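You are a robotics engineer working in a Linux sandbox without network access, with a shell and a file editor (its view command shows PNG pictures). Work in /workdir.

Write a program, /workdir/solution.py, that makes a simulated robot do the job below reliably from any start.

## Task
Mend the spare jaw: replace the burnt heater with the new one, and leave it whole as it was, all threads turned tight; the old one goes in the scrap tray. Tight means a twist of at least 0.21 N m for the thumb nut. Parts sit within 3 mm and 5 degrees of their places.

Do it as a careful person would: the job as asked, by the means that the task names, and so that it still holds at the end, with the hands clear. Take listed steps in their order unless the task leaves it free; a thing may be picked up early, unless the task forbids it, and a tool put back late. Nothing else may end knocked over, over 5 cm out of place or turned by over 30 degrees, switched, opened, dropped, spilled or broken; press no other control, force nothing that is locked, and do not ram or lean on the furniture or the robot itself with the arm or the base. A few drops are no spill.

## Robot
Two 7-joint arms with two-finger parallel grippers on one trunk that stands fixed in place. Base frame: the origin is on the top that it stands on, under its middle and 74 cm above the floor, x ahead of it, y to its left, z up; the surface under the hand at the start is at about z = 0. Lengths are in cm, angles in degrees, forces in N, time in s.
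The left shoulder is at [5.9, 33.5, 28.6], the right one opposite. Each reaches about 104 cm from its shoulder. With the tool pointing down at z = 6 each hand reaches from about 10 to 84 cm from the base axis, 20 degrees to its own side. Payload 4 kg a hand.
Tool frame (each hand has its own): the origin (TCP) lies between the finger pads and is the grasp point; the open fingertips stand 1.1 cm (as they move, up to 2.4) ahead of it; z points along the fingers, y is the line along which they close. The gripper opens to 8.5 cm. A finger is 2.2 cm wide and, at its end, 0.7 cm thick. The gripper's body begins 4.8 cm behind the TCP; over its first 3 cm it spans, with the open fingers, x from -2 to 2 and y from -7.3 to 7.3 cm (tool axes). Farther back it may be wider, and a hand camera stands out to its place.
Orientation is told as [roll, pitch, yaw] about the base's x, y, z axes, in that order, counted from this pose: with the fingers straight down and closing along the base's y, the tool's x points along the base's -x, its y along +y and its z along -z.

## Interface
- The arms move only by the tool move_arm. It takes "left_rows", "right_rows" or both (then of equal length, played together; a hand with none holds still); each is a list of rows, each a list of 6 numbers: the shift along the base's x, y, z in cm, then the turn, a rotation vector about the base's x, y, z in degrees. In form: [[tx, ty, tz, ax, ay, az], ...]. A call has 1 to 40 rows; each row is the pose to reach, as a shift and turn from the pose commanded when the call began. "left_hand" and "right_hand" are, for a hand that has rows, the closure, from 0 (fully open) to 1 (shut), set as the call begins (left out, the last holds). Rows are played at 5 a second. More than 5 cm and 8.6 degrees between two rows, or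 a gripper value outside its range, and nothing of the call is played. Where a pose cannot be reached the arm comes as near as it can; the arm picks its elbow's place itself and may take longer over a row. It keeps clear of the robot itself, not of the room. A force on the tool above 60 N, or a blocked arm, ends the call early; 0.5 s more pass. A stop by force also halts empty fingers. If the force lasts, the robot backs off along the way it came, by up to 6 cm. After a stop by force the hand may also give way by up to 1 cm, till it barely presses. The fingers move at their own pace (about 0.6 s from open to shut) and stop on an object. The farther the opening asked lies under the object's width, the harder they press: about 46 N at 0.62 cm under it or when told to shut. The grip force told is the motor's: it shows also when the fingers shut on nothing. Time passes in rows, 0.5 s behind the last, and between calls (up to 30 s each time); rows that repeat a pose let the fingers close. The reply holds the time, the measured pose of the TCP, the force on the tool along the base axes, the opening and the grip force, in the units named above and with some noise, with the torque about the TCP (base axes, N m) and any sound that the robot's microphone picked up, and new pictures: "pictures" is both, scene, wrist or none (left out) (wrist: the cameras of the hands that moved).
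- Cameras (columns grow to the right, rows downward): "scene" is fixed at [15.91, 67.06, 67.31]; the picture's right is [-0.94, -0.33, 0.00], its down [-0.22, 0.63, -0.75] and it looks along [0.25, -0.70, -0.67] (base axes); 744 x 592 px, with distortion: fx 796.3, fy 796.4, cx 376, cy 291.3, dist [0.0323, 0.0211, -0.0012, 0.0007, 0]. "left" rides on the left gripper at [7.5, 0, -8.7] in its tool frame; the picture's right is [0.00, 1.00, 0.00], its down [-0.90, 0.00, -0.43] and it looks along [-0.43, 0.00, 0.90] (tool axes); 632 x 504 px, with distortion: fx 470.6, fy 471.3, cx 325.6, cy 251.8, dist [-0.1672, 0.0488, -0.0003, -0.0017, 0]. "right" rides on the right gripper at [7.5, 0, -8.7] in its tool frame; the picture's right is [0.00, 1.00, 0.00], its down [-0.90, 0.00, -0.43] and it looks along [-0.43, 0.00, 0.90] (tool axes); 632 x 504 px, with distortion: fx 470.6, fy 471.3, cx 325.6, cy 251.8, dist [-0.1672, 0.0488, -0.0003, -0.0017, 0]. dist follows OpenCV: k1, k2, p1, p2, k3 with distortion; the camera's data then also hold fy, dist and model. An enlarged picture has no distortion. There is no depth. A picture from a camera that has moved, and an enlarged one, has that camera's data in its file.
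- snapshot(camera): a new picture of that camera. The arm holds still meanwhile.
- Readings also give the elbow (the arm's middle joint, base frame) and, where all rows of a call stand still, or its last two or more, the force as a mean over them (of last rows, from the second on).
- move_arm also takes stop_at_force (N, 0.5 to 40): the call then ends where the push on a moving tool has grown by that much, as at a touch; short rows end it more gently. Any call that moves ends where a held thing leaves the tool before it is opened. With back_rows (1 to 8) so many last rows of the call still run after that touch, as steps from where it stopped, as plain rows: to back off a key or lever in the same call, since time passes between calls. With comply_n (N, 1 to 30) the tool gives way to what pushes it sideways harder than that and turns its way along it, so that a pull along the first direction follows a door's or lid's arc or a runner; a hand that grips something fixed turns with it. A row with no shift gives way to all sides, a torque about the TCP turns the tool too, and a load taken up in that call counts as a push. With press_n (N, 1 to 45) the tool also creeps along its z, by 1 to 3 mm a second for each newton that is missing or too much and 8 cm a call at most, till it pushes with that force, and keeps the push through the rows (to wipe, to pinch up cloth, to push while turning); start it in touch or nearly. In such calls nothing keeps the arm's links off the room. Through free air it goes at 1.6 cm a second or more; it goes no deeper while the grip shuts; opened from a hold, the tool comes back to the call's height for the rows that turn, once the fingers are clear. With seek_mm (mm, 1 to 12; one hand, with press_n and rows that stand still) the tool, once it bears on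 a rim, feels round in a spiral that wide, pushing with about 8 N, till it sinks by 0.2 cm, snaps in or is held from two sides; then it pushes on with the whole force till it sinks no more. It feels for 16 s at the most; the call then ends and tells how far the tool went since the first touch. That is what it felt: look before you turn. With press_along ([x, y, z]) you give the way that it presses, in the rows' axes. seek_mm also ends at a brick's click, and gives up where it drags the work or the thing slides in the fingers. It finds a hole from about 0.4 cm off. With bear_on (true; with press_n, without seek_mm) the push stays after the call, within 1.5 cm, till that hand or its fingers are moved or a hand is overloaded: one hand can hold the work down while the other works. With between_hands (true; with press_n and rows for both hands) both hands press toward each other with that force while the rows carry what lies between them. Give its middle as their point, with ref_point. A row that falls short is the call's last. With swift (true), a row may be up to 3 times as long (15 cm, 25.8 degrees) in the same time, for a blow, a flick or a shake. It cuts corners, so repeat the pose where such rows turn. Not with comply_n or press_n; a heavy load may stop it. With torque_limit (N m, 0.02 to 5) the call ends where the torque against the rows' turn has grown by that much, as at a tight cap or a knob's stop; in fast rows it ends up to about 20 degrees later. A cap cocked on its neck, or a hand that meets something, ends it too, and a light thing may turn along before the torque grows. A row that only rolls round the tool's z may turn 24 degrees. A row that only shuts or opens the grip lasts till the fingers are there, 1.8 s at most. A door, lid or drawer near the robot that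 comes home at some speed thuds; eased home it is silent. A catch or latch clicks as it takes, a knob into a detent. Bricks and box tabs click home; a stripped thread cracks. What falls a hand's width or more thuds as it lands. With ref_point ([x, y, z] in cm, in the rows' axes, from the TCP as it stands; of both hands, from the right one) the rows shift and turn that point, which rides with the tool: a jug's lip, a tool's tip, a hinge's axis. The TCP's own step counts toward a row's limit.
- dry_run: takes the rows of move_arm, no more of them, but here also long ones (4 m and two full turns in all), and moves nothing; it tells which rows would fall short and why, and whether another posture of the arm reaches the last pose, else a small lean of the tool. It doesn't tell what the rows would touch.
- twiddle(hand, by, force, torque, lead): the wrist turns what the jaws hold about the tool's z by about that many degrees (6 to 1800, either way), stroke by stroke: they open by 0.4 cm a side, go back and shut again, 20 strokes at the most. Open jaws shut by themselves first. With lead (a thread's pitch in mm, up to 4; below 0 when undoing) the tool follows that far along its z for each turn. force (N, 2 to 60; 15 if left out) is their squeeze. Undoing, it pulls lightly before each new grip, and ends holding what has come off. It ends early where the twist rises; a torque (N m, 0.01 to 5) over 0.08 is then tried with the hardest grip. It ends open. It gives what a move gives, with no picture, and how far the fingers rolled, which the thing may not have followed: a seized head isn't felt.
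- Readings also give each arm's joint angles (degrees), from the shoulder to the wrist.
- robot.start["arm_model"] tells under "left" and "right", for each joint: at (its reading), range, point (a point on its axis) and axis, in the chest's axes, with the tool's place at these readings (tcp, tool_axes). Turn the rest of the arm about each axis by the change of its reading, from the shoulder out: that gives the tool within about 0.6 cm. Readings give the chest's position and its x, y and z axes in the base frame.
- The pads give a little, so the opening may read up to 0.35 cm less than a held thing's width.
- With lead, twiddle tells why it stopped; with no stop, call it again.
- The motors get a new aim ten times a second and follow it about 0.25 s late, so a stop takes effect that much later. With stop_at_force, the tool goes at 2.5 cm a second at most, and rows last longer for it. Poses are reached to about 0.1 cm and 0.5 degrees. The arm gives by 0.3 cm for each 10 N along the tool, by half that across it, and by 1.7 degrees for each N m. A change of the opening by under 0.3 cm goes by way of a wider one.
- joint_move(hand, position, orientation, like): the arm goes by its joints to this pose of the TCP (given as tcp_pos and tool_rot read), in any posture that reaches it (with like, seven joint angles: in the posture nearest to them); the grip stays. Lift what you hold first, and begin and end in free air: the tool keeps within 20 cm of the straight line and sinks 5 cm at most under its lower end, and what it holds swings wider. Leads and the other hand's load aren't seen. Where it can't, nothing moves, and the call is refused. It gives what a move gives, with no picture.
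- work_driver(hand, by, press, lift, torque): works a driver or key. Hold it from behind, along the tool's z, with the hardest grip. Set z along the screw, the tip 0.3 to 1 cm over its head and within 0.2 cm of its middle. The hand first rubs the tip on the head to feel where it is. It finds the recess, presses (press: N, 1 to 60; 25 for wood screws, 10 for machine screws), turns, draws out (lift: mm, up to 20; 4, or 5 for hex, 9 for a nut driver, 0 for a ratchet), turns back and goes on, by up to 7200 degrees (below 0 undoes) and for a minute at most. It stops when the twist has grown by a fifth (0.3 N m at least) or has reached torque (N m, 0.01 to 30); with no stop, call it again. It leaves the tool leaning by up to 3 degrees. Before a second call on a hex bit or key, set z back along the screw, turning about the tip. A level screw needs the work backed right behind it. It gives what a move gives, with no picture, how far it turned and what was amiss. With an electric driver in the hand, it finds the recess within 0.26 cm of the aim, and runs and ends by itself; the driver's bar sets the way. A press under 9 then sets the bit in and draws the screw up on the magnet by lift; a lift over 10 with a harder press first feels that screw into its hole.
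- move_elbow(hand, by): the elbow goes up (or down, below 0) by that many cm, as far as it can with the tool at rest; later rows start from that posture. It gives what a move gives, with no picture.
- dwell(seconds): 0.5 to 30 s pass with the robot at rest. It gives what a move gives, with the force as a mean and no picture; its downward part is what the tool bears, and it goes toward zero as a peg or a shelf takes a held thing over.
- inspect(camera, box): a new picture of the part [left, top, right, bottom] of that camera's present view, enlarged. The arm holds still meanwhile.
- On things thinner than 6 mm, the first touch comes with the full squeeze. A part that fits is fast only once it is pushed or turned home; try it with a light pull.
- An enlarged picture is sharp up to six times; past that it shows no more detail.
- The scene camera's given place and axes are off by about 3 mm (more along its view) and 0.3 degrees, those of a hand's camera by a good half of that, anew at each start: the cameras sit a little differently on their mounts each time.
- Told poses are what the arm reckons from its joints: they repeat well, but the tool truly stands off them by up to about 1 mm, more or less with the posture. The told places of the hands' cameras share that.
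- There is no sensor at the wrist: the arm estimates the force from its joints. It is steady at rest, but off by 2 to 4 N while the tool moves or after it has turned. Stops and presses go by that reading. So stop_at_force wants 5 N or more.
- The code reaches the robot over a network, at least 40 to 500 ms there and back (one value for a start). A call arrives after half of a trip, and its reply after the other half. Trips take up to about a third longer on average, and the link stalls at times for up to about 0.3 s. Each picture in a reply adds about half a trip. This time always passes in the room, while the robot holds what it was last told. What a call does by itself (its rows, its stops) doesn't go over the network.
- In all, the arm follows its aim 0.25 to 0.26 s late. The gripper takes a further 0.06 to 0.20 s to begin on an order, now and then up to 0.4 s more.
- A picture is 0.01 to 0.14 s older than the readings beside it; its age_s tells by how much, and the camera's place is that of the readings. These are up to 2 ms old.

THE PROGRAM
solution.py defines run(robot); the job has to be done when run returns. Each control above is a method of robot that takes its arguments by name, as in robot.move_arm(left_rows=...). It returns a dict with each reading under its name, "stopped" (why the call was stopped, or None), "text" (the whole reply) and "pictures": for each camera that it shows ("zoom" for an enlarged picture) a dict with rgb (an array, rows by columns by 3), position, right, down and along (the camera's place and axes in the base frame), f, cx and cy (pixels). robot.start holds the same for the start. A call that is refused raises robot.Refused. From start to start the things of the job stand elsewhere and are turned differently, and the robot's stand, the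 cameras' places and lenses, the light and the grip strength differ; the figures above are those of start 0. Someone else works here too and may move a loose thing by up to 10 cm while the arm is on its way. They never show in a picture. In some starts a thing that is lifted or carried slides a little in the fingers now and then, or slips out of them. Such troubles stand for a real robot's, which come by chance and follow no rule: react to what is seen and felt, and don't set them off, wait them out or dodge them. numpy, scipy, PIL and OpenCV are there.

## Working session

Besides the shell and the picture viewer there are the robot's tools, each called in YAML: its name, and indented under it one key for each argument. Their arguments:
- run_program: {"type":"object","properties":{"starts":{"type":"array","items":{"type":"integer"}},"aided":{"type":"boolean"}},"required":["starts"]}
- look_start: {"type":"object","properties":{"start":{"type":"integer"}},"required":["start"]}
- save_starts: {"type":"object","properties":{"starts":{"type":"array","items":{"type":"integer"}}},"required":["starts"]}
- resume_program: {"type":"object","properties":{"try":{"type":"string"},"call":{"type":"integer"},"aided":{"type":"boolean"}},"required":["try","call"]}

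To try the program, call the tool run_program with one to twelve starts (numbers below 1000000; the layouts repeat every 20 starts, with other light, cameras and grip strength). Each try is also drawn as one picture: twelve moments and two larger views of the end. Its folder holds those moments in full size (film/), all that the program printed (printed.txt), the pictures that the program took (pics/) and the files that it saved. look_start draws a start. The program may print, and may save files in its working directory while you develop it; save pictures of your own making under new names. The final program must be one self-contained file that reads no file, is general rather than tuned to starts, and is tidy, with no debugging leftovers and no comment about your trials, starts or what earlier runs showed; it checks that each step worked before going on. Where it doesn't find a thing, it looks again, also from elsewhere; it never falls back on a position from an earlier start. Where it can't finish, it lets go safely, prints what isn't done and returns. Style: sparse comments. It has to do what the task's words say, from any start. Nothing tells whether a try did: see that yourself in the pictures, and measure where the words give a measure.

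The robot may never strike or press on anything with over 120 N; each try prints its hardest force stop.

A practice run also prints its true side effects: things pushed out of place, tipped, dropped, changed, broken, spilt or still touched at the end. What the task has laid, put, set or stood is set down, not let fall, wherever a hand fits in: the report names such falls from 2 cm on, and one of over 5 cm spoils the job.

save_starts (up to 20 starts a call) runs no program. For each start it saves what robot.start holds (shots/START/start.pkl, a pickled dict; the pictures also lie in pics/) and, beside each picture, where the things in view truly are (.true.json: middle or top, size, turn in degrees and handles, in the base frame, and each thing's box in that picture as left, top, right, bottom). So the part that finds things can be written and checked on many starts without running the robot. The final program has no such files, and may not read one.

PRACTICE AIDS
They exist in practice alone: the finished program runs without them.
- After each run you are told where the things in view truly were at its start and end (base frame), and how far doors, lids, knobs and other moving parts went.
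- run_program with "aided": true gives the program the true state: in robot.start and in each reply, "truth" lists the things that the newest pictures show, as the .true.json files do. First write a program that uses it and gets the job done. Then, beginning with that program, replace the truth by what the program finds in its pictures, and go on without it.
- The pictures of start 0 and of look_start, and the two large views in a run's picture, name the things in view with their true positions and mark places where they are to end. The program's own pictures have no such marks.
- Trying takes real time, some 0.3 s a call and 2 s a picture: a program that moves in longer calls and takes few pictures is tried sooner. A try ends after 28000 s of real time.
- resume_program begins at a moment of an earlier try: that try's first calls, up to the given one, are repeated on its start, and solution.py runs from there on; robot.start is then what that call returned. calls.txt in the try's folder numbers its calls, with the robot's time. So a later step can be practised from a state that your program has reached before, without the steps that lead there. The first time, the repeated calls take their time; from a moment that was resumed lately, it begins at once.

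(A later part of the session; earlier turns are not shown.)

```bash
cd /workdir && cat src/find.py src/room.py src/plan.py src/arm.py
```

```text
def search(view, evidence, z, half, centre, radius, cell, band, is_round=False):
    """Where a level rectangle or disc of high evidence, with low evidence round it, best fits.

    Gives up to four (score, x, y, yaw), the best first; a perfect fit scores 1.
    """
    span = np.arange(-radius - half[0] - band[1], radius + half[0] + band[1], cell)
    x, y = np.meshgrid(span + centre[0], span + centre[1])
    points = np.stack([x, y, np.full_like(x, z)], -1)
    plan = view.sample(evidence, view.project(points)) * view.sees(points)
    count = int((np.hypot(*half) + band[1]) / cell) + 1
    u, v = np.meshgrid(*[np.arange(-count, count + 1) * cell] * 2)
    best, best_yaw = np.full(x.shape, -1.0), np.zeros(x.shape)
    for yaw in [0] if is_round else range(0, 180, 5):
        local = np.stack([u, v], -1) @ turn_z(yaw)[:2, :2]
        depth = np.hypot(u, v) - half[0] if is_round else (np.abs(local) - half).max(-1)
        inside, outside = depth < 0, (depth > band[0]) & (depth < band[1])
        kernel = (inside / inside.sum() - outside / outside.sum()) / 2
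        score = cv2.filter2D(plan.astype(np.float32), -1, kernel, borderType=cv2.BORDER_CONSTANT)
        best_yaw[score > best] = yaw
        best = np.maximum(best, score)
    best[np.hypot(x - centre[0], y - centre[1]) > radius] = -1
    peaks = np.argwhere((best == ndimage.maximum_filter(best, int(3 / cell))) & (best > 0.3))
    return sorted(((best[i, j], x[i, j], y[i, j], best_yaw[i, j]) for i, j in peaks), reverse=True)[:4]


def flat(values, z=0.0):
    return turn_z(values[2]), np.array([values[0], values[1], z])


def find_jaw(views, centre=(40, 0), radius=55):
    fits = [(None, 0.6)]
    for view in views:
        for score, *guess in search(view, view.red - view.table, 0.8, PLATE_HALF, centre, radius, 0.4, (0.4, 2.0))[:1]:
            for flip in (0, 180) if score > 0.45 else ():
                start = snap(view, jaw_edges, np.add(guess, [0, 0, flip]), 0.0, 1.0, 4)
                target = (view, jaw_edges, lambda values, _: flat(values))
                fits.append(fit_edges([target], start, np.array([1, 1, 3]), (8, 4, 2)))
    return max(fits, key=lambda fit: fit[1])[0]


def find_tray(views, centre=(40, 0), radius=55):
    found = [(0.6,)]
    for view in views:
        found += search(view, view.yellow - view.table, 2.0, TRAY_HALF, centre, radius, 0.4, (1.0, 2.5))
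    return np.array(max(found)[1:]) if len(max(found)) > 1 else None


def snap(view, shape, guess, z, span, swing):
    """The (x, y, yaw) near a guess at which the shape lies on the most edges."""
    shifts = np.stack(np.meshgrid(*[np.linspace(-span, span, 21)] * 2, [0]), -1).reshape(-1, 1, 3)
    best = (-1.0, guess)
    for yaw in guess[2] + np.arange(-swing, swing + 0.1):
        rot, origin = flat([*guess[:2], yaw], z)
        edges = shape((view.position - origin) @ rot)
        points = edges.points @ rot.T + origin
        across = view.project(points + 0.01 * edges.normals @ rot.T) - view.project(points)
        across /= np.linalg.norm(across, axis=1, keepdims=True)
        pixels = view.project(points + shifts)
        slope = view.sample(view.smooth, pixels + across) - view.sample(view.smooth, pixels - across)
        strength = np.linalg.norm(slope, axis=2)
        score = (strength / (strength + 20) * view.sees(points + shifts)).mean(1)
        best = max(best, (score.max(), np.r_[guess[:2] + shifts[score.argmax(), 0, :2], yaw]), key=lambda b: b[0])
    return best[1]


def part_candidates(view, kind, centre, radius, z=0.0):
    evidence = (1 - 2 * view.table) * (1 if kind.dark else view.lit)
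    cell = 0.1 if kind.round and radius < 20 else 0.2
    return search(view, evidence, z + kind.height, kind.half, centre, radius, cell, (0.3, 1.1), kind.round)


def fit_part(view, kind, guess, z=0.0, span=0.6):
    """A standing part's (x, y, yaw) near a guess, and how well it fits."""
    start = snap(view, kind.edges, np.array(guess, float), z, span, 0 if kind.round else 4)
    spread = np.array([0.3, 0.3, 0.01 if kind.round else 3])
    values, quality = fit_edges([(view, kind.edges, lambda values, _: flat(values, z))], start, spread, (3, 2, 2), 1.5)
    rot, origin = flat(values, z)
    in_sight = view.sees(kind.edges(UP * 100).points @ rot.T + origin).mean()
    return values, quality * min(1.0, in_sight / 0.9)


def fit_held(view, kind, rot, origin):
    """How a held part lies off its expected pose: (along, across, up, pitch) in its frame, and the fit."""
    start = snap(view, kind.edges, np.array([*origin[:2], np.degrees(np.arctan2(rot[1, 0], rot[0, 0]))]),
                 origin[2], 0.5, 0)

    def place(values, _):
        return rot @ turn([0, values[3], values[4]]), origin + rot @ values[:3]

    guess = np.r_[(np.r_[start[:2], origin[2]] - origin) @ rot, 0, 0]
    spread = np.array([0.3, 0.1, 0.1, 1.0, 0.01 if kind.round else 0.5])
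    return fit_edges([(view, kind.edges, place)], guess, spread, (6, 3, 2), 1.5)


def calibrate(views, jaw):
    """Fit the jaw's (x, y, yaw) and the camera's mount to views of the jaw taken with open fingers."""

    def placed(pose):
        def place(values, view):
            view.set_mount(values[3:])
            return pose or flat(values)
        return place

    targets = [(view, jaw_edges, placed(None)) for view in views]
    spread = np.array([1, 1, 3] + [0.2] * 6)
    values, _ = fit_edges(targets, np.r_[jaw, np.zeros(6)], spread, (8, 4, 2))
    for view in views:
        unmasked = copy(view)
        unmasked.opening = None
        targets.append((unmasked, fingertip_edges, placed(view.tool)))
    values, quality = fit_edges(targets, values, spread, (8, 4, 2, 2))
    return values[:3], values[3:], quality


@dataclass
class Box:
    """An upright box that stands on the bench."""
    pose: np.ndarray
    half: tuple
    top: float

    def distance(self, points):
        rot, origin = flat(self.pose)
        return np.linalg.norm(np.maximum(np.abs((points - origin) @ rot) - [*self.half, self.top], 0), axis=-1)


class Room:
    """What stands round the arms: boxes for known things, and a height map for the rest.

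    The map starts high and is carved down wherever a picture shows bare bench.
    """
    CORNER = np.array([-25.0, -70.0, 0.0])
    UNSEEN = 30

    def __init__(self):
        self.cells = np.moveaxis(np.mgrid[:130, :141, :1], 0, -1)[:, :, 0] + self.CORNER
        self.height = np.full(self.cells.shape[:2], self.UNSEEN)
        self.things = {"mast": [Box(np.array([-1.8, 0, 0]), (9.5, 2.9), 11.5), Box(np.zeros(3), (4.6, 4.6), 7.0)]}
        self.back, self.wall = np.zeros(3), np.inf
        self.field = None

    def boxes(self, without=None):
        return [box for owner, boxes in self.things.items() if owner is not without for box in boxes]

    def note(self, owner, boxes):
        self.things[owner] = boxes
        self.field = None

    def carve(self, view):
        bare = cv2.erode(view.table, np.ones((3, 3), np.uint8))
        for level in range(0, self.UNSEEN, 2):
            points = self.cells + UP * level
            free = (view.sample(bare, view.project(points)) > 0.8) & view.sees(points)
            self.height[free] = np.minimum(self.height[free], level)
        self.field = None

    def put_wall(self, back):
        """Take a wall to stand where the bench ends in this direction."""
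        self.back, self.wall = back, np.percentile(self.cells[self.height == 0] @ back, 99.5) - 3

    def gap_to_things(self, points, without=None):
        return np.min([box.distance(points) for box in self.boxes(without)], 0)

    def gaps(self, points, fingers, tcp):
        """How far each point is from everything. Fingers may go into what the TCP is right above."""
        if self.field is None:
            height = ndimage.grey_opening(np.where(self.gap_to_things(self.cells) < 2.0, 0, self.height), 3)
            height[height <= 2] = -1
            self.field = ndimage.distance_transform_edt(np.arange(self.UNSEEN + 15) > height[..., None])
        gaps = ndimage.map_coordinates(self.field, np.moveaxis(points - self.CORNER, -1, 0), order=1, mode="nearest")
        gaps = np.minimum(gaps, self.wall - points @ self.back)
        for box in self.boxes():
            inside = box.distance(at_height(tcp, 0))[:, None] < 1.0
            gaps = np.where(fingers & inside, gaps, np.minimum(gaps, box.distance(points)))
        return np.where(fingers, gaps, np.minimum(gaps, points[..., 2]))

    def spots(self, part, near, yaws):
        """Poses on bare bench for a part, with the free width round each."""
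        length, breadth = part.kind.half
        bare = ndimage.grey_opening(self.height, 2) == 0
        free = np.minimum(ndimage.distance_transform_edt(bare), self.gap_to_things(self.cells, without=part))
        cells = self.cells[::2, ::2].reshape(-1, 3)
        cells = cells[np.linalg.norm(cells[:, :2] - near, axis=1) < 32]
        poses = np.vstack([at_height(cells, yaw) for yaw in yaws])
        along = np.stack([np.cos(np.radians(poses[:, 2])), np.sin(np.radians(poses[:, 2]))])
        spine = poses[:, :2].T[..., None] + along[..., None] * np.linspace(-1, 1, 7) * (length - breadth)
        width = ndimage.map_coordinates(free, spine - self.CORNER[:2, None, None], order=1).min(1) - breadth
        return poses[width > 2.5], width[width > 2.5]


TIP = 2.35
CARRY = 12.6
HIGH = 38.0
WIDE = 8.6
CAMERA = np.array([7.5, 0.0, -8.8])
PARKED = np.array([0.0, -20.0, 0.0, 75.0, 0.0, 60.0, 90.0])
POLE = np.c_[np.linspace([-0.5, 0, 13], [-22, 0, 92], 20), np.full(20, 3.0)]


def hand_spheres(opening):
    """The hand as spheres (x, y, z, radius) in the tool's frame; the first six are the fingers."""
    half = opening / 2
    fingers = [(x, side * (half + 0.2), 1.6, 0.7) for x in (-0.5, 0.5) for side in (-1, 1)]
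    fingers += [(0, side * (half + 1.2), -1.5, 1.5) for side in (-1, 1)]
    return np.array(fingers + [(0, y, -6.8, 2.4) for y in (-5, 0, 5)] + [(0, 0, -11.5, 4.5), (7.5, 0, -10.8, 3.0)])


def link_centres(points):
    return np.concatenate([points[:, 2:7], (points[:, [2, 3, 5]] + points[:, [3, 4, 6]]) / 2], 1)


@dataclass
class Plan:
    """A route of hand poses. With a posture, the arm swings into it first."""
    cost: float
    arm: "Arm"
    posture: np.ndarray
    lead: np.ndarray
    route: np.ndarray
    index: int


class Planner:
    """Picks, out of many routes, those that one arm can follow with room to spare."""

    def __init__(self, chain, other, sign, room):
        self.chain, self.sign, self.room = chain, sign, room
        self.shoulder = chain.points[0, :2]
        parked = other.frames(PARKED[None])[0]
        bases = [(*arm.points[0, :2], z, 6.0) for arm in (chain, other) for z in (4, 12, 20, 28)]
        self.body = np.vstack([POLE, bases, np.c_[link_centres(parked)[0], np.full(8, 6.0)], [*parked[0, 7], 10.0]])

    def azimuth(self, poses):
        away = poses[..., :2] - self.shoulder
        return np.degrees(np.arctan2(away[..., 1], away[..., 0]))

    def off_middle(self, poses):
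        """How far the hand is turned from the middle of its wrist's range."""
        return poses[..., 3] - self.azimuth(poses) - 180

    def unwind(self, routes):
        """Shift the yaws by full turns into the wrist's range; a turn on the spot keeps its size and sense."""
        routes = np.array(routes, float)
        shifts = wrap(self.off_middle(routes)) - self.off_middle(routes)
        for i in range(1, routes.shape[1]):
            on_the_spot = (routes[:, i, :2] == routes[:, i - 1, :2]).all(1)
            shifts[on_the_spot, i] = shifts[on_the_spot, i - 1]
        routes[..., 3] += shifts
        return routes

    def ready(self, poses):
        """High poses in front of the robot, from which these poses can be approached."""
        reach = np.clip(np.linalg.norm(poses[:, :2] - self.shoulder, axis=1), 32, 46)
        azimuth = np.radians(np.clip(self.azimuth(poses), -55, 55))
        place = self.shoulder + reach[:, None] * np.c_[np.cos(azimuth), np.sin(azimuth)]
        return np.c_[place, np.full(len(poses), HIGH), poses[:, 3], np.zeros(len(poses))]

    def postures(self, poses, swivel):
        q = np.tile([0.0, 30, 0, 90, 0, 60, 0], (len(poses), 1))
        q[:, 0], q[:, 6] = -self.sign * self.azimuth(poses), -self.sign * self.off_middle(poses)
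        rot = tool_axes(poses[:, 3], poses[:, 4])
        for share in np.minimum(np.arange(12) / 6, 1):
            q[:, 2] = swivel * share
            q, _ = self.chain.step(q, poses[:, :3], rot, np.array([1.0, 1, 0, 1, 1, 1, 1]))
        return q

    def clearance(self, q, poses, hand, load):
        points, _, rot = self.chain.frames(q)
        heading = np.c_[np.cos(np.radians(poses[:, 3])), np.sin(np.radians(poses[:, 3])), np.zeros(len(q))]
        tips = points[:, 7] + TIP * rot[:, :, 2]
        ends = at_height(tips, np.maximum(tips[:, 2] + 0.8, 11.5))[:, None] + heading[:, None] * [[load], [-load]]
        centres = np.concatenate([points[:, 7:] + hand[:, :3] @ np.swapaxes(rot, 1, 2), link_centres(points), ends], 1)
        radii = np.r_[hand[:, 3], np.full(8, 5.0), 1.2, 1.2]
        fingers = np.arange(len(radii)) < 6
        to_body = cdist(centres.reshape(-1, 3), self.body[:, :3]) - self.body[:, 3]
        return np.minimum(self.room.gaps(centres, fingers, points[:, 7]), to_body.min(1).reshape(len(q), -1)) - radii

    def risks(self, q, routes, hand, load):
        """Follow each route from its posture; rate how near it comes to things and to the joints' ends."""
        low, high = self.chain.limits.T
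        least, wanted = np.repeat([[-0.4, 0.5, 0.3], [1.2, 3.5, 1.2]], [6, len(hand) + 2, 2], 1)
        gaps, margin = np.full((len(q), len(least)), np.inf), np.full(len(q), np.inf)
        alive, q = np.arange(len(q)), q.copy()
        for leg in range(routes.shape[1] - 1):
            change = routes[:, leg + 1] - routes[:, leg]
            count = int(np.ceil((np.abs(change[alive]) / [5, 5, 6, 20, 10]).max(initial=0)))
            for share in np.linspace(0, 1, count + 1)[1:]:
                if not len(alive):
                    break
                poses = routes[alive, leg] + change[alive] * share
                rot, now = tool_axes(poses[:, 3], poses[:, 4]), q[alive]
                for _ in range(3):
                    now, error = self.chain.step(now, poses[:, :3], rot)
                q[alive] = now
                slack = np.minimum(now - low, high - now) - [0, 0, 0, 0, 0, 0, 8]
                margin[alive] = np.minimum(margin[alive], np.where(error < 0.3, slack.min(1), -1))
                gaps[alive] = np.minimum(gaps[alive], self.clearance(now, poses, hand, load))
                alive = alive[(margin[alive] > 3) & (gaps[alive] > least).all(1)]
        risk = 2.5 * np.maximum(wanted - gaps, 0).sum(1) + 0.5 * np.maximum(20 - margin, 0) + np.abs(q[:, 2]) / 15
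        return np.where(np.isin(np.arange(len(q)), alive), risk, np.inf)

    def choose(self, arm, routes, costs, opening, load, swing):
        """The best plans for these routes, from where the arm is or, with `swing`, from a fresh posture."""
        routes = self.unwind(routes)
        ready, now = self.ready(routes[:, 0]), np.tile(arm.pose, (len(routes), 1))
        entries = [(swivel, ready, ready, 6 + abs(swivel) / 10) for swivel in (0, -40, 40) if swing]
        if not arm.parked:
            entries.append((np.nan, now, at_height(now, max(arm.pose[2], CARRY)), 0))
        swivels = np.repeat([entry[0] for entry in entries], len(routes))
        paths = np.vstack([np.concatenate([np.stack(entry[1:3], 1), routes], 1) for entry in entries])
        effort = np.abs(np.diff(paths, axis=1)) @ [0.03, 0.03, 0.03, 0.012, 0]
        effort = effort.sum(1) + (np.abs(self.off_middle(paths[:, 2:])).max(1) / 105) ** 4
        effort += np.concatenate([costs + entry[3] for entry in entries])

        order, plans, size = np.argsort(effort), [], 32
        while len(order) and not (plans and plans[0].cost < effort[order[0]] + 3 + size / 32):
            batch, order, size = order[:size], order[size:], 2 * size
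            fresh = ~np.isnan(swivels[batch])
            q = np.tile(arm.joints, (len(batch), 1))
            if fresh.any():
                q[fresh] = self.postures(paths[batch[fresh], 0], swivels[batch[fresh]])
            risks = self.risks(q, paths[batch], hand_spheres(opening), load)
            plans += [Plan(effort[i] + risk, arm, posture if anew else None, paths[i, 1], paths[i, 2:], i % len(routes))
                      for i, risk, posture, anew in zip(batch, risks, q, fresh) if np.isfinite(risk)]
            plans.sort(key=lambda plan: plan.cost)
        return plans


class Arm:
    """One arm, with its camera and the pose that it was last told to take."""

    def __init__(self, robot, side, room):
        self.robot, self.side, self.reply = robot, side, robot.start
        self.sign = 1 if side == "left" else -1
        chains = [Chain(robot.start["arm_model"][name], robot.start) for name in ("left", "right")[::self.sign]]
        self.planner = Planner(*chains, self.sign, room)
        view = View(robot.start["pictures"][side])
        self.camera_axes, self.camera_place = view.told_axes @ self.rot, (view.told_position - self.tcp) @ self.rot
        self.mount = np.zeros(6)
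        self.parked = False
        self.load = None
        self.sync()

    def reading(self, name):
        return np.array(self.reply[f"{self.side}_{name}"], float)

    @property
    def tcp(self):
        return self.reading("tcp_pos")

    @property
    def rot(self):
        return Rotation.from_euler("xyz", self.reading("tool_rot"), degrees=True).as_matrix() @ DOWN

    @property
    def joints(self):
        return self.reading("joint angles")

    @property
    def width(self):
        return float(self.reading("grip_width"))

    @property
    def lag(self):
        """How far the hand is held below the height that it was told."""
        return self.aim[2] - self.tcp[2]

    @property
    def pose(self):
        _, pitch, yaw = Rotation.from_matrix(self.aim_rot @ DOWN).as_euler("xyz", degrees=True)
        rough = self.planner.azimuth(self.aim) + 180 - self.sign * self.joints[6]
        return np.r_[self.aim, rough + wrap(yaw - rough), pitch]

    def grips(self, part):
        return abs(self.width - 2 * part.kind.half[1]) < 0.35

    def sync(self):
        self.aim, self.aim_rot = self.tcp, self.rot

    def call(self, control, **arguments):
        try:
            self.reply = getattr(self.robot, control)(**arguments)
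        except self.robot.Refused as refusal:
            raise Mishap(f"{control} was refused: {refusal}") from refusal

    def rows(self, poses):
        turns = turn_between(self.aim_rot, tool_axes(poses[:, 3], poses[:, 4]))
        for before, now in zip(turns, turns[1:]):
            if np.linalg.norm(now - before) > 180:
                now *= 1 - 360 / np.linalg.norm(now)
        return np.c_[poses[:, :3] - self.aim, turns]

    def play(self, poses, opening=None, **options):
        """Run through the poses, one to a row. Tells whether the last one was reached without a stop."""
        if opening is not None:
            options[f"{self.side}_hand"] = float(np.clip(1 - opening / 8.6, 0, 1))
        self.call("move_arm", **{f"{self.side}_rows": self.rows(poses).tolist()}, **options)
        if "left the tool" in self.reply["text"]:
            self.sync()
            if self.load:
                raise Mishap("it left the fingers")
            return self.move(poses[-1], **options)
        if not self.reply["stopped"]:
            self.aim, self.aim_rot = poses[-1, :3].copy(), tool_axes(*poses[-1, 3:])
        elif "on the row's line" in self.reply["text"]:
            self.aim = at_height(self.aim, self.tcp[2])
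        else:
            self.sync()
        if self.load and not self.grips(self.load):
            raise Mishap("it is no longer in the fingers")
        return not self.reply["stopped"]

    def move(self, goal, step=4.0, **options):
        start = self.pose
        count = int(np.ceil(max(np.linalg.norm((goal - start)[:3]) / step, np.hypot(*(goal - start)[3:]) / 8, 1)))
        poses = np.linspace(start, goal, count + 1)[1:]
        calls = int(np.ceil(max(count / 40, np.hypot(*(goal - start)[3:]) / 175)))
        return all(self.play(part, **options) for part in np.array_split(poses, calls))

    def go(self, goal, step=4.0, opening=None):
        """Move through free air, and make sure that the hand arrives."""
        if opening is None and np.abs(goal - self.pose).max() < 0.03:
            return
        for _ in range(3):
            if not self.move(goal, step, opening=opening):
                raise Mishap(f"the {self.side} arm was stopped on its way")
            miss, skew = self.tcp - self.aim, turn_between(self.aim_rot, self.rot)
            if np.linalg.norm(miss) < 0.2 and np.linalg.norm(skew) < 1.0:
                self.aim, self.aim_rot = self.aim + 0.3 * miss, turn(0.3 * skew) @ self.aim_rot
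                return
            self.sync()
            if "out of reach" in self.reply["text"]:
                break
        raise Mishap(f"the {self.side} arm fell short of its goal")

    def grip(self, opening):
        self.play(self.pose[None], opening)

    def lower(self, z, step=0.14, force=7):
        """Go straight down by feel. Gives the height reached."""
        for _ in range(3):
            before = self.tcp[2]
            if self.move(at_height(self.pose, z), step, stop_at_force=force):
                break
            if self.tcp[2] < z + 0.35 or self.tcp[2] > before - 0.1:
                break
        return self.tcp[2]

    def twist(self, goal, pull=0.0, wait=3, **options):
        """Roll the hand to a pose, after some still rows for the fingers. `pull` lifts it early on."""
        start = self.pose
        poses = np.linspace(start, goal, int(np.ceil(abs(goal[3] - start[3]) / 11.9)) + 2)[1:]
        poses[:, 2] += pull * np.minimum(np.arange(1, len(poses) + 1) / 3, 1)
        return self.play(np.vstack([np.tile(start, (wait, 1)), poses]), **options)

    def can_follow(self, route):
        legs = zip(np.vstack([self.pose, route]), route)
        poses = np.vstack([np.linspace(a, b, int(abs(b[3] - a[3]) / 60) + 2)[1:] for a, b in legs])
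        reply = self.robot.dry_run(**{f"{self.side}_rows": self.rows(poses).tolist()})
        return "every row is in reach" in reply["text"]

    def swing(self, posture):
        """Draw the hand up and back, then go by the joints into another posture."""
        if self.tcp[2] < HIGH - 1:
            self.move(at_height(self.pose, max(self.pose[2], CARRY)))
            self.move(self.planner.ready(self.pose[None])[0])
            if self.tcp[2] < HIGH - 8:
                self.sync()
                raise Mishap(f"the {self.side} hand cannot be drawn up")
        points, _, rot = self.planner.chain.frames(posture[None])
        orientation = Rotation.from_matrix(rot[0] @ DOWN).as_euler("xyz", degrees=True)
        self.call("joint_move", hand=self.side, position=points[0, 7].tolist(), orientation=orientation.tolist(),
                  like=posture.tolist())
        self.sync()
        self.parked = posture is PARKED

    def park(self):
        if not self.parked:
            self.swing(PARKED)

    def look(self):
        """A picture of the hand's camera, with the tool's pose at that moment."""
        view = View(self.robot.snapshot(camera=self.side)["pictures"][self.side], self.mount, self.width)
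        rot = view.told_axes.T @ self.camera_axes
        view.tool = rot, view.told_position - rot @ self.camera_place
        return view
```

```bash
cd /workdir && cat src/job.py
```

```text
SEAT, BENCH, TRAY, HAND, LOST = "on the jaw", "on the bench", "in the scrap tray", "in the hand", "lost"
STROKE = 176.0
LEAD = 0.125 * STROKE / 360
STUD_TOP = 8.3
NUDGES = [(0, 0), (0.12, 0), (-0.12, 0), (0, 0.12), (0, -0.12), (0.24, 0), (-0.24, 0), (0, 0.22), (0, -0.22)]


@dataclass(eq=False)
class Part:
    kind: Kind
    home: np.ndarray
    pose: np.ndarray
    place: str
    z: float


def holds_for(kind, pitches):
    """How a part sits in a hand that took it at each pitch: its origin in the tool's frame, and that pitch."""
    pitches = np.asarray(pitches, float)
    depth = np.where((pitches == 0) | kind.dark, kind.bite, 0.15) + 1.1 * np.abs(np.sin(np.radians(pitches)))
    return np.c_[UP * TIP - depth[:, None] * tool_axes(0, pitches)[:, 2], pitches]


def hand_poses(poses, z, holds):
    """Where the hand must be for a held part to stand level in these poses."""
    offset = (tool_axes(poses[..., 2], holds[..., 3]) @ holds[..., :3, None])[..., 0]
    pitch = np.broadcast_to(holds[..., 3], poses.shape[:-1])
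    return np.concatenate([at_height(poses, z) - offset, np.stack([poses[..., 2], pitch], -1)], -1)


def turned(poses, angle):
    return poses + [0, 0, 0, angle, 0]


class Job:
    def __init__(self, robot):
        self.robot = robot
        self.room = Room()
        self.arms = [Arm(robot, side, self.room) for side in ("right", "left")]
        self.arm = self.main = self.arms[0]
        self.jaw = self.tray = self.hold = None

    # Getting about

    def plan(self, routes, costs, arms, opening=WIDE, load=0.0):
        plans = []
        for arm in arms:
            extra = 0 if arm is self.arm or self.arm.parked else 6
            plans += arm.planner.choose(arm, routes, costs + extra, opening, load, swing=self.arm.load is None)
        return sorted(plans, key=lambda plan: plan.cost)

    def approach(self, plans, opening=None):
        """Bring a hand to the start of the best route that the arm confirms it can follow."""
        tried = []
        for plan in plans:
            if len(tried) == 5:
                break
            if any(plan.arm is arm and np.abs(plan.route - route).max() < 8 for arm, route in tried):
                continue
            if plan.posture is None and (plan.arm.parked or tried and self.arm.load is None):
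                continue
            tried.append((plan.arm, plan.route))
            if plan.arm is not self.arm:
                self.arm.park()
                self.arm = plan.arm
            if plan.posture is not None:
                self.arm.swing(plan.posture)
            lead = at_height(self.arm.pose, max(self.arm.pose[2], CARRY))
            if self.arm.can_follow(np.vstack([lead, plan.route])):
                self.arm.go(lead)
                self.arm.go(plan.route[0], opening=opening)
                return plan
        return None

    def look_from(self, poses, costs, arms):
        if not self.approach(self.plan(poses[:, None], costs, arms), WIDE):
            return None
        view = self.arm.look()
        self.room.carve(view)
        return view

    def look_at(self, point, distance, yaws, arms):
        yaws, pitches = np.array(list(product(yaws, (0, -15, 15, -30, 30))), float).T
        eye = CAMERA + distance * np.array([-0.36, 0, 0.93])
        poses = np.c_[[*point[:2], 0] - tool_axes(yaws, pitches) @ eye, yaws, pitches]
        return self.look_from(poses, np.abs(pitches) / 5, arms)

    def look_round(self, arm):
        """Pictures of the whole bench from high up."""
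        for yaw in (0, 90, 180, 270)[::arm.sign]:
            poses = np.array([[x, -5 * arm.sign, HIGH, yaw, 0] for x in (33, 38)], float)
            view = self.look_from(poses, np.array([0.0, 3.0]), [arm])
            if view:
                yield view

    # Finding things

    def put(self, part, place, pose=None, z=0.0):
        part.place, part.z = place, z
        part.pose = part.pose if pose is None else np.array(pose, float)
        self.room.note(part, [Box(part.pose, part.kind.half, part.kind.height)] if place == BENCH else [])

    def set_jaw(self, pose):
        self.jaw = pose
        terminal = pose + turn_z(pose[2]) @ [0, 3.6, 0]
        self.room.note("jaw", [Box(pose, (11.5, 5.5), 0.8), Box(pose, (8.3, 2.5), 9.0), Box(terminal, (2.7, 1.1), 3.0)])

    def set_tray(self, pose):
        self.tray = pose
        self.room.note("tray", [Box(pose, TRAY_HALF, 3.0)])

    def sight(self, part, view, centre, radius):
        """Look for a part on the bench in one picture, and note where it is."""
        kind, found = part.kind, []
        for score, *guess in part_candidates(view, kind, centre, radius):
            if score < 0.6 or self.room.gap_to_things(at_height(guess, 0), without=part) < 0.3:
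                continue
            pose, quality = fit_part(view, kind, guess)
            if quality > 0.55 and score + quality > 1.45:
                found.append((score + quality - 0.01 * np.linalg.norm(pose[:2] - centre), pose))
        if not found:
            return False
        pose = max(found, key=lambda entry: entry[0])[1]
        pose[2] = part.pose[2] + (0 if kind.round else wrap(pose[2] - part.pose[2], 180))
        self.put(part, BENCH, pose)
        return True

    def find(self, part):
        """Search for a part: first round where it last was, from several sides, then all over the bench."""
        self.put(part, LOST)
        centre = part.pose[:2]
        for distance, turn_by in ((34, 0), (34, 180), (42, 90), (42, 270)):
            yaws = self.arm.pose[3] + turn_by + np.array([-40, 0, 40])
            view = self.look_at(centre, distance, yaws, self.arms)
            if view and self.sight(part, view, centre, 19):
                return
        for arm in self.arms:
            for view in self.look_round(arm):
                if self.sight(part, view, (35, 0), 50):
                    return
        raise Mishap("it is nowhere to be seen")

    def survey(self):
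        for arm in self.arms:
            arm.move(at_height(arm.pose, 42))
        for arm in self.arms:
            arm.park()
        views = [View(self.robot.snapshot(camera="scene")["pictures"]["scene"])]
        self.room.carve(views[0])
        for arm in self.arms:
            views += self.look_round(arm)
            jaw, tray = find_jaw(views), find_tray(views)
            if jaw is not None and tray is not None:
                break
        else:
            raise Mishap("the jaw or the scrap tray cannot be found")
        self.set_jaw(jaw)
        self.set_tray(tray)
        self.room.put_wall(turn_z(jaw[2])[:, 1])
        return views

    def choose_main(self, heater):
        """Pick the arm that will work on the jaw. It must reach both nuts; the rest can be handed over."""
        moves = [(self.seated_part(NUT, along), BENCH, 200) for along in (-STUD, STUD)]
        moves += [(self.seated_part(BURNT), TRAY, 40), (heater, SEAT, 40)]

        def effort(arm):
            self.main = arm
            cramped = max(0, 36 - np.linalg.norm(arm.planner.shoulder - self.jaw[:2]))
            costs = [min([plan.cost for plan in self.pick_plans(part, goal)] + [most]) for part, goal, most in moves]
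            return sum(costs) + 5 * cramped

        self.arm.park()
        self.main = min(self.arms, key=effort)

    def measure_jaw(self):
        """Look at the jaw from four sides, to learn its pose and how the working hand's camera sits."""
        arm = self.main
        for shift in (0, 45):
            views = []
            for side, distance in ((-130, 35), (-45, 41), (45, 31), (130, 41)):
                yaws = arm.planner.azimuth(self.jaw) + 180 + side + shift + np.array([-15, 0, 15])
                view = self.look_at(self.jaw, distance, yaws, [arm])
                if view:
                    views.append(view)
            found = [pose for pose in (find_jaw([view], self.jaw[:2], 12) for view in views) if pose is not None]
            if len(views) > 2 and found:
                jaw, mount, quality = calibrate(views, np.r_[np.median(found, 0)[:2], self.jaw[2]])
                if quality > 0.78:
                    arm.mount = mount
                    return self.set_jaw(jaw)
        raise Mishap("the jaw cannot be measured")

    def seated_part(self, kind, along=0.0):
        home = self.jaw + turn_z(self.jaw[2]) @ [along, 0, 0]
        return Part(kind, home, home.copy(), SEAT, kind.seat)

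    # Choosing where and how

    def targets(self, part, goal):
        """Poses in which a part may be set down, with their height and costs."""
        kind = part.kind
        turns = range(0, 360, 30) if kind.round else (0,) if kind is BAR else (0, 180)
        if goal == SEAT:
            return part.home + np.outer(turns, UP), kind.seat, np.zeros(len(turns))
        if goal == TRAY:
            local = np.array(list(product((0, -2.2, 2.2), (0, -1.2, 1.2), (0, -20, 20, 180, 160, 200))))
            costs = np.abs(np.c_[local[:, :2], wrap(local[:, 2], 180)]) @ [0.7, 1.5, 0.1]
            return self.tray + local @ turn_z(self.tray[2]).T, TRAY_FLOOR, costs
        yaws = self.jaw[2] + np.array((0,) if kind.round else (0, 45, 90, 135))
        poses, width = self.room.spots(part, self.jaw[:2], yaws)
        reach = np.array([np.linalg.norm(poses[:, :2] - arm.planner.shoulder, axis=1) for arm in self.arms])
        awkward = np.maximum(np.abs(reach - 46) - 14, 0)
        costs = 0.25 * np.linalg.norm(poses[:, :2] - self.jaw[:2], axis=1) + 1.5 * np.maximum(5 - width, 0)
        costs += awkward[self.arms.index(self.main)] + 0.1 * awkward.sum(0) + 0.4 * np.maximum(14 - poses[:, 0], 0)
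        best = np.argsort(costs)[:60:2]
        turns = range(0, 360, 60) if kind.round else (0, 180)
        return np.vstack([poses[best] + UP * angle for angle in turns]), 0.0, np.tile(costs[best], len(turns))

    @staticmethod
    def delivery(part, goal, poses, z, holds):
        down = hand_poses(poses, z, holds)
        stroke = STROKE if part.kind is NUT and goal == SEAT else 0
        return np.stack([at_height(down, CARRY), down, turned(down, -stroke)], 1)

    def pick_plans(self, part, goal):
        """Plans to take a part in such a way that it can then be brought to the goal."""
        kind = part.kind
        upright = goal == SEAT or part.place == SEAT and kind is not BURNT
        pitches = (0,) if upright else (0, 12, -12, 24, -24, 36)
        turns = range(0, 360, 30) if kind.round else (0, 180)
        poses, z, costs = self.targets(part, goal)
        angle, pitch, target = np.array(list(product(turns, pitches, range(len(poses))))).T
        holds = holds_for(kind, pitch)
        down = hand_poses(part.pose + np.outer(angle, UP), part.z, holds)
        freed = turned(down, STROKE if kind is NUT and part.place == SEAT else 0)
        taking = np.stack([at_height(down, CARRY), down, freed, at_height(freed, CARRY)], 1)
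        ends = poses[target] + np.outer(angle, UP) * (kind is BAR)
        routes = np.concatenate([taking, self.delivery(part, goal, ends, z, holds)], 1)
        arms = [self.main] if SEAT in (goal, part.place) else self.arms
        return self.plan(routes, costs[target] + np.abs(pitch) / 3, arms, kind.opening, kind.half[0] - kind.half[1])

    def delivery_plans(self, part, goal):
        if goal == SEAT and (self.arm is not self.main or abs(self.hold[3]) > 10):
            return []
        kind = part.kind
        poses, z, costs = self.targets(part, goal)
        routes = self.delivery(part, goal, poses, z, self.hold)
        return self.plan(routes, costs, [self.arm], kind.opening, kind.half[0] - kind.half[1])

    # Handling parts

    def bring(self, part, goal):
        """Take a part to the goal from wherever it is, by way of the bench if need be."""
        for _ in range(10):
            try:
                self.back_off()
                if self.arm.load is None:
                    self.pick(part, goal)
                if self.arm.load and self.deliver(part, goal):
                    return
            except Mishap as mishap:
                print(f"{part.kind.name}: {mishap}")
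        raise Mishap(f"the {part.kind.name} could not be put {goal}")

    def back_off(self):
        """Take stock of what the hand holds, and raise it clear of the work."""
        arm = self.arm
        if arm.load and not arm.grips(arm.load):
            self.put(arm.load, LOST, [*arm.tcp[:2], arm.load.pose[2]])
            arm.load = None
        if not arm.load and arm.reading("gripper_force") > 10:
            arm.grip(arm.width + 1.2)
        if arm.tcp[2] < CARRY - 0.5:
            arm.move(at_height(arm.pose, CARRY), 1.0)

    def pick(self, part, goal):
        kind = part.kind
        if part.place == LOST:
            self.find(part)
        plan = self.approach(self.pick_plans(part, goal), kind.opening)
        if not plan and goal != BENCH:
            plan = self.approach(self.pick_plans(part, BENCH), kind.opening)
        if not plan:
            if part.place == BENCH:
                self.find(part)
            raise Mishap("no way to take it was found")
        arm, down = self.arm, plan.route[1]
        hold = holds_for(kind, down[4:])[0]
        if not kind.round and abs(wrap(down[3] - part.pose[2])) > 90:
            part.home = part.home + 180 * UP
        self.put(part, part.place, [*part.pose[:2], down[3]], part.z)
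        if part.place == BENCH:
            if not self.line_up(part, hold):
                return
            down = hand_poses(part.pose, 0.0, hold)
        if arm.lower(down[2], 0.4, 9) > down[2] + 0.3:
            raise Mishap("the fingers met something on the way down")
        arm.go(down)
        arm.grip(0)
        if not arm.grips(part):
            raise Mishap("the fingers did not close on it")
        if kind is NUT and part.place == SEAT:
            self.unscrew(part)
        step = 0.5 if part.place == SEAT else 2.0
        self.arm.load, self.hold = part, hold
        self.put(part, HAND)
        arm.go(at_height(arm.pose, CARRY), step)

    def line_up(self, part, hold):
        """Watch a part from ever closer till it lies still under the hand. False if it has moved far."""
        arm, planned = self.arm, part.pose
        for attempt in range(6):
            before = part.pose
            view = arm.look()
            if not self.sight(part, view, before[:2], 12):
                self.put(part, LOST)
                return False
            if np.abs((part.pose - planned) / [1.5, 1.5, 10]).max() > 1:
                self.room.carve(view)
                return False
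            down = hand_poses(part.pose, 0.0, hold)
            arm.go(at_height(down, down[2] + 4.2))
            if attempt and np.abs((part.pose - before) / [0.2, 0.2, 2]).max() < 1:
                return True
        return False

    def check_hold(self, part):
        """See how the part sits in the fingers. False if it cannot be made out there."""
        view = self.arm.look()
        tool, tcp = view.tool
        rot, origin = tool @ tool_axes(0, self.hold[3]).T, tcp + tool @ self.hold[:3]
        (along, _, up, pitch, _), quality = fit_held(view, part.kind, rot, origin)
        if quality < 0.45:
            return False
        if abs(up) < 0.15 and abs(pitch) < 2.5:
            ray = (view.position - origin) @ rot - UP * part.kind.height
            along, up, pitch = along - up * ray[0] / ray[2], 0.0, 0.0
        self.hold = self.hold + [*(rot @ [along, 0, up] @ tool), -pitch]
        return True

    def deliver(self, part, goal):
        """Carry the held part to the goal, or else to the bench. Tells whether it is at the goal."""
        plan = self.approach(self.delivery_plans(part, goal))
        if plan and goal == SEAT:
            if self.fit(part, np.r_[part.home[:2], plan.route[1, 3]]):
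                return self.verify_seat(part)
            plan = None
        place = goal if plan else BENCH
        plan = plan or self.approach(self.delivery_plans(part, BENCH))
        if not plan:
            raise Mishap("no place to set it down was found")
        self.set_down(part, place, plan.route[1])
        return part.place == goal

    def let_go(self, part, place, pose, z):
        self.arm.load = None
        self.put(part, place, pose, z)
        self.arm.grip(part.kind.opening)

    def set_down(self, part, place, down):
        arm, kind = self.arm, part.kind
        floor = TRAY_FLOOR if place == TRAY else 0.0
        pose = at_height(down[:3] + tool_axes(*down[3:]) @ self.hold[:3], down[3])
        seen = self.check_hold(part)
        down = hand_poses(pose, floor, self.hold)
        arm.go(at_height(down, down[2] + (1.2 if seen else 3.0) + 2.5 * (place == TRAY)))
        if arm.lower(down[2] - 0.35, 0.18) > down[2] + (0.8 if seen else 2.0):
            self.room.note(object(), [Box(pose, (1.0, 1.0), 2.0)])
            raise Mishap("something is in the way where it was to be set down")
        self.let_go(part, place, pose, floor)
        arm.go(at_height(arm.pose, CARRY))
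        if place == BENCH and not self.sight(part, arm.look(), pose[:2], 12):
            self.find(part)
        if place == TRAY:
            self.verify_tray(part)

    def verify_tray(self, part):
        view = self.look_at(part.pose, 33, range(0, 360, 45), [self.arm]) or self.arm.look()
        tray = find_tray([view], part.pose[:2], 15)
        if tray is not None:
            self.set_tray(tray)
        pose, quality = fit_part(view, part.kind, part.pose, TRAY_FLOOR, 1.0)
        inside = np.abs(at_height(pose - self.tray, 0) @ turn_z(self.tray[2]))[:2] < [3.8, 4.0]
        if quality < 0.4 or not inside.all():
            self.put(part, LOST)

    # Work on the jaw

    def fit(self, part, pose):
        """Lower the held part into its seat, feeling about a little if it does not go in."""
        arm, kind = self.arm, part.kind
        entry = kind.seat + 1.0 if kind is HEATER else STUD_TOP + 0.5
        for nudge in [(0, 0)] * (kind is NUT) + NUDGES:
            if not self.check_hold(part):
                return False
            aim = pose + turn_z(pose[2]) @ [*nudge, 0]
            above = hand_poses(aim, entry, self.hold)
            arm.go(at_height(above, arm.pose[2]))
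            arm.go(above)
            if kind is NUT:
                if self.start_thread(part, above):
                    return self.tighten(part, pose)
            else:
                seated = hand_poses(aim, kind.seat, self.hold)[2]
                if arm.lower(seated - 0.25) < seated + 0.2:
                    self.let_go(part, SEAT, pose, kind.seat)
                    return True
            arm.go(at_height(arm.pose, above[2]), 0.5)
        return False

    def verify_seat(self, part):
        arm = self.arm
        arm.go(at_height(arm.pose, arm.pose[2] + 1.5))
        (along, across, up, pitch, _), quality = fit_held(arm.look(), part.kind, *flat(part.pose, part.z))
        arm.go(at_height(arm.pose, CARRY))
        return quality > 0.3 and np.hypot(along, across) < 0.4 and up < 0.3 and abs(pitch) < 5

    def is_caught(self, lift):
        """Pull at the nut in the fingers; tells whether a thread holds it."""
        arm = self.arm
        start = arm.pose
        arm.move(at_height(start, start[2] + lift), 0.2)
        if arm.lag < 0.22:
            return False
        arm.move(start, 0.2)
        return True

    def unscrew(self, part):
        arm = self.arm
        start = arm.pose
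        for stroke in range(1, 21):
            risen = at_height(start, start[2] + LEAD * min(stroke, 13))
            arm.twist(turned(risen, STROKE), 0.4, opening=0)
            if not arm.grips(part):
                raise Mishap("it is no longer in the fingers")
            if arm.lag < 0.25 and not self.is_caught(0.4):
                return
            arm.twist(risen, opening=3.8)
        raise Mishap("it does not come off its stud")

    def start_thread(self, part, above):
        arm = self.arm
        arm.lower(above[2] - 1.2, 0.1, 6)
        arm.twist(turned(arm.pose, -STROKE), -0.25, wait=0)
        return self.is_caught(0.6)

    def tighten(self, part, pose):
        """Run a started nut down its stud, stroke by stroke, and turn it tight."""
        arm = self.arm
        self.let_go(part, SEAT, pose, NUT.seat)
        start = hand_poses(pose, NUT.seat, holds_for(NUT, [0])[0])
        for stroke in range(20):
            level = at_height(start, start[2] + LEAD * max(11 - stroke, 0))
            arm.twist(level, opening=3.8)
            arm.grip(0)
            if not arm.grips(part):
                raise Mishap("the fingers did not close on it")
            if not arm.twist(turned(level, -STROKE), -LEAD, wait=0, torque_limit=0.25):
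                arm.call("twiddle", hand=arm.side, by=90, force=30, lead=1.25, torque=0.35)
                arm.sync()
                if "torque asked" in arm.reply["text"]:
                    return True
        raise Mishap("it does not get tight")

    # The job

    def work(self, steps):
        """Do the job; each step is struck off the list once it is done."""
        views = self.survey()
        heater = Part(HEATER, self.jaw, self.jaw.copy(), LOST, 0.0)
        if not any(self.sight(heater, view, (35, 0), 50) for view in views[::-1]):
            self.find(heater)
        self.choose_main(heater)
        self.measure_jaw()
        heater.home = self.jaw
        if not self.pick_plans(heater, SEAT):
            self.bring(heater, BENCH)
        nuts, sleeves = ([self.seated_part(kind, along) for along in (-STUD, STUD)] for kind in (NUT, SLEEVE))
        bar, burnt = self.seated_part(BAR), self.seated_part(BURNT)
        for spot in self.targets(bar, BENCH)[0][:1]:
            self.room.note(bar, [Box(spot, BAR.half, 0.0)])
        moves = [([*nuts, *sleeves, bar], BENCH), ([burnt], TRAY), ([heater], SEAT), ([bar, *sleeves], SEAT), (nuts, SEAT)]
        for parts, goal in moves:
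            for part in parts:
                self.bring(part, goal)
            steps.pop(0)

    def finish(self):
        """Set down whatever is still in the hand, and take the hands away."""
        self.back_off()
        if self.arm.load:
            self.bring(self.arm.load, BENCH)
        self.arm.park()


def run(robot):
    steps = ["take the jaw apart", "put the burnt heater in the scrap tray", "fit the new heater",
             "put the bar and the sleeves back", "tighten both thumb nuts"]
    job = Job(robot)
    for stage in (lambda: job.work(steps), job.finish):
        try:
            stage()
        except Mishap as mishap:
            print(f"Stopped: {mishap}.")
    print(f"Not done: {'; '.join(steps)}." if steps else "The jaw is mended.")
```

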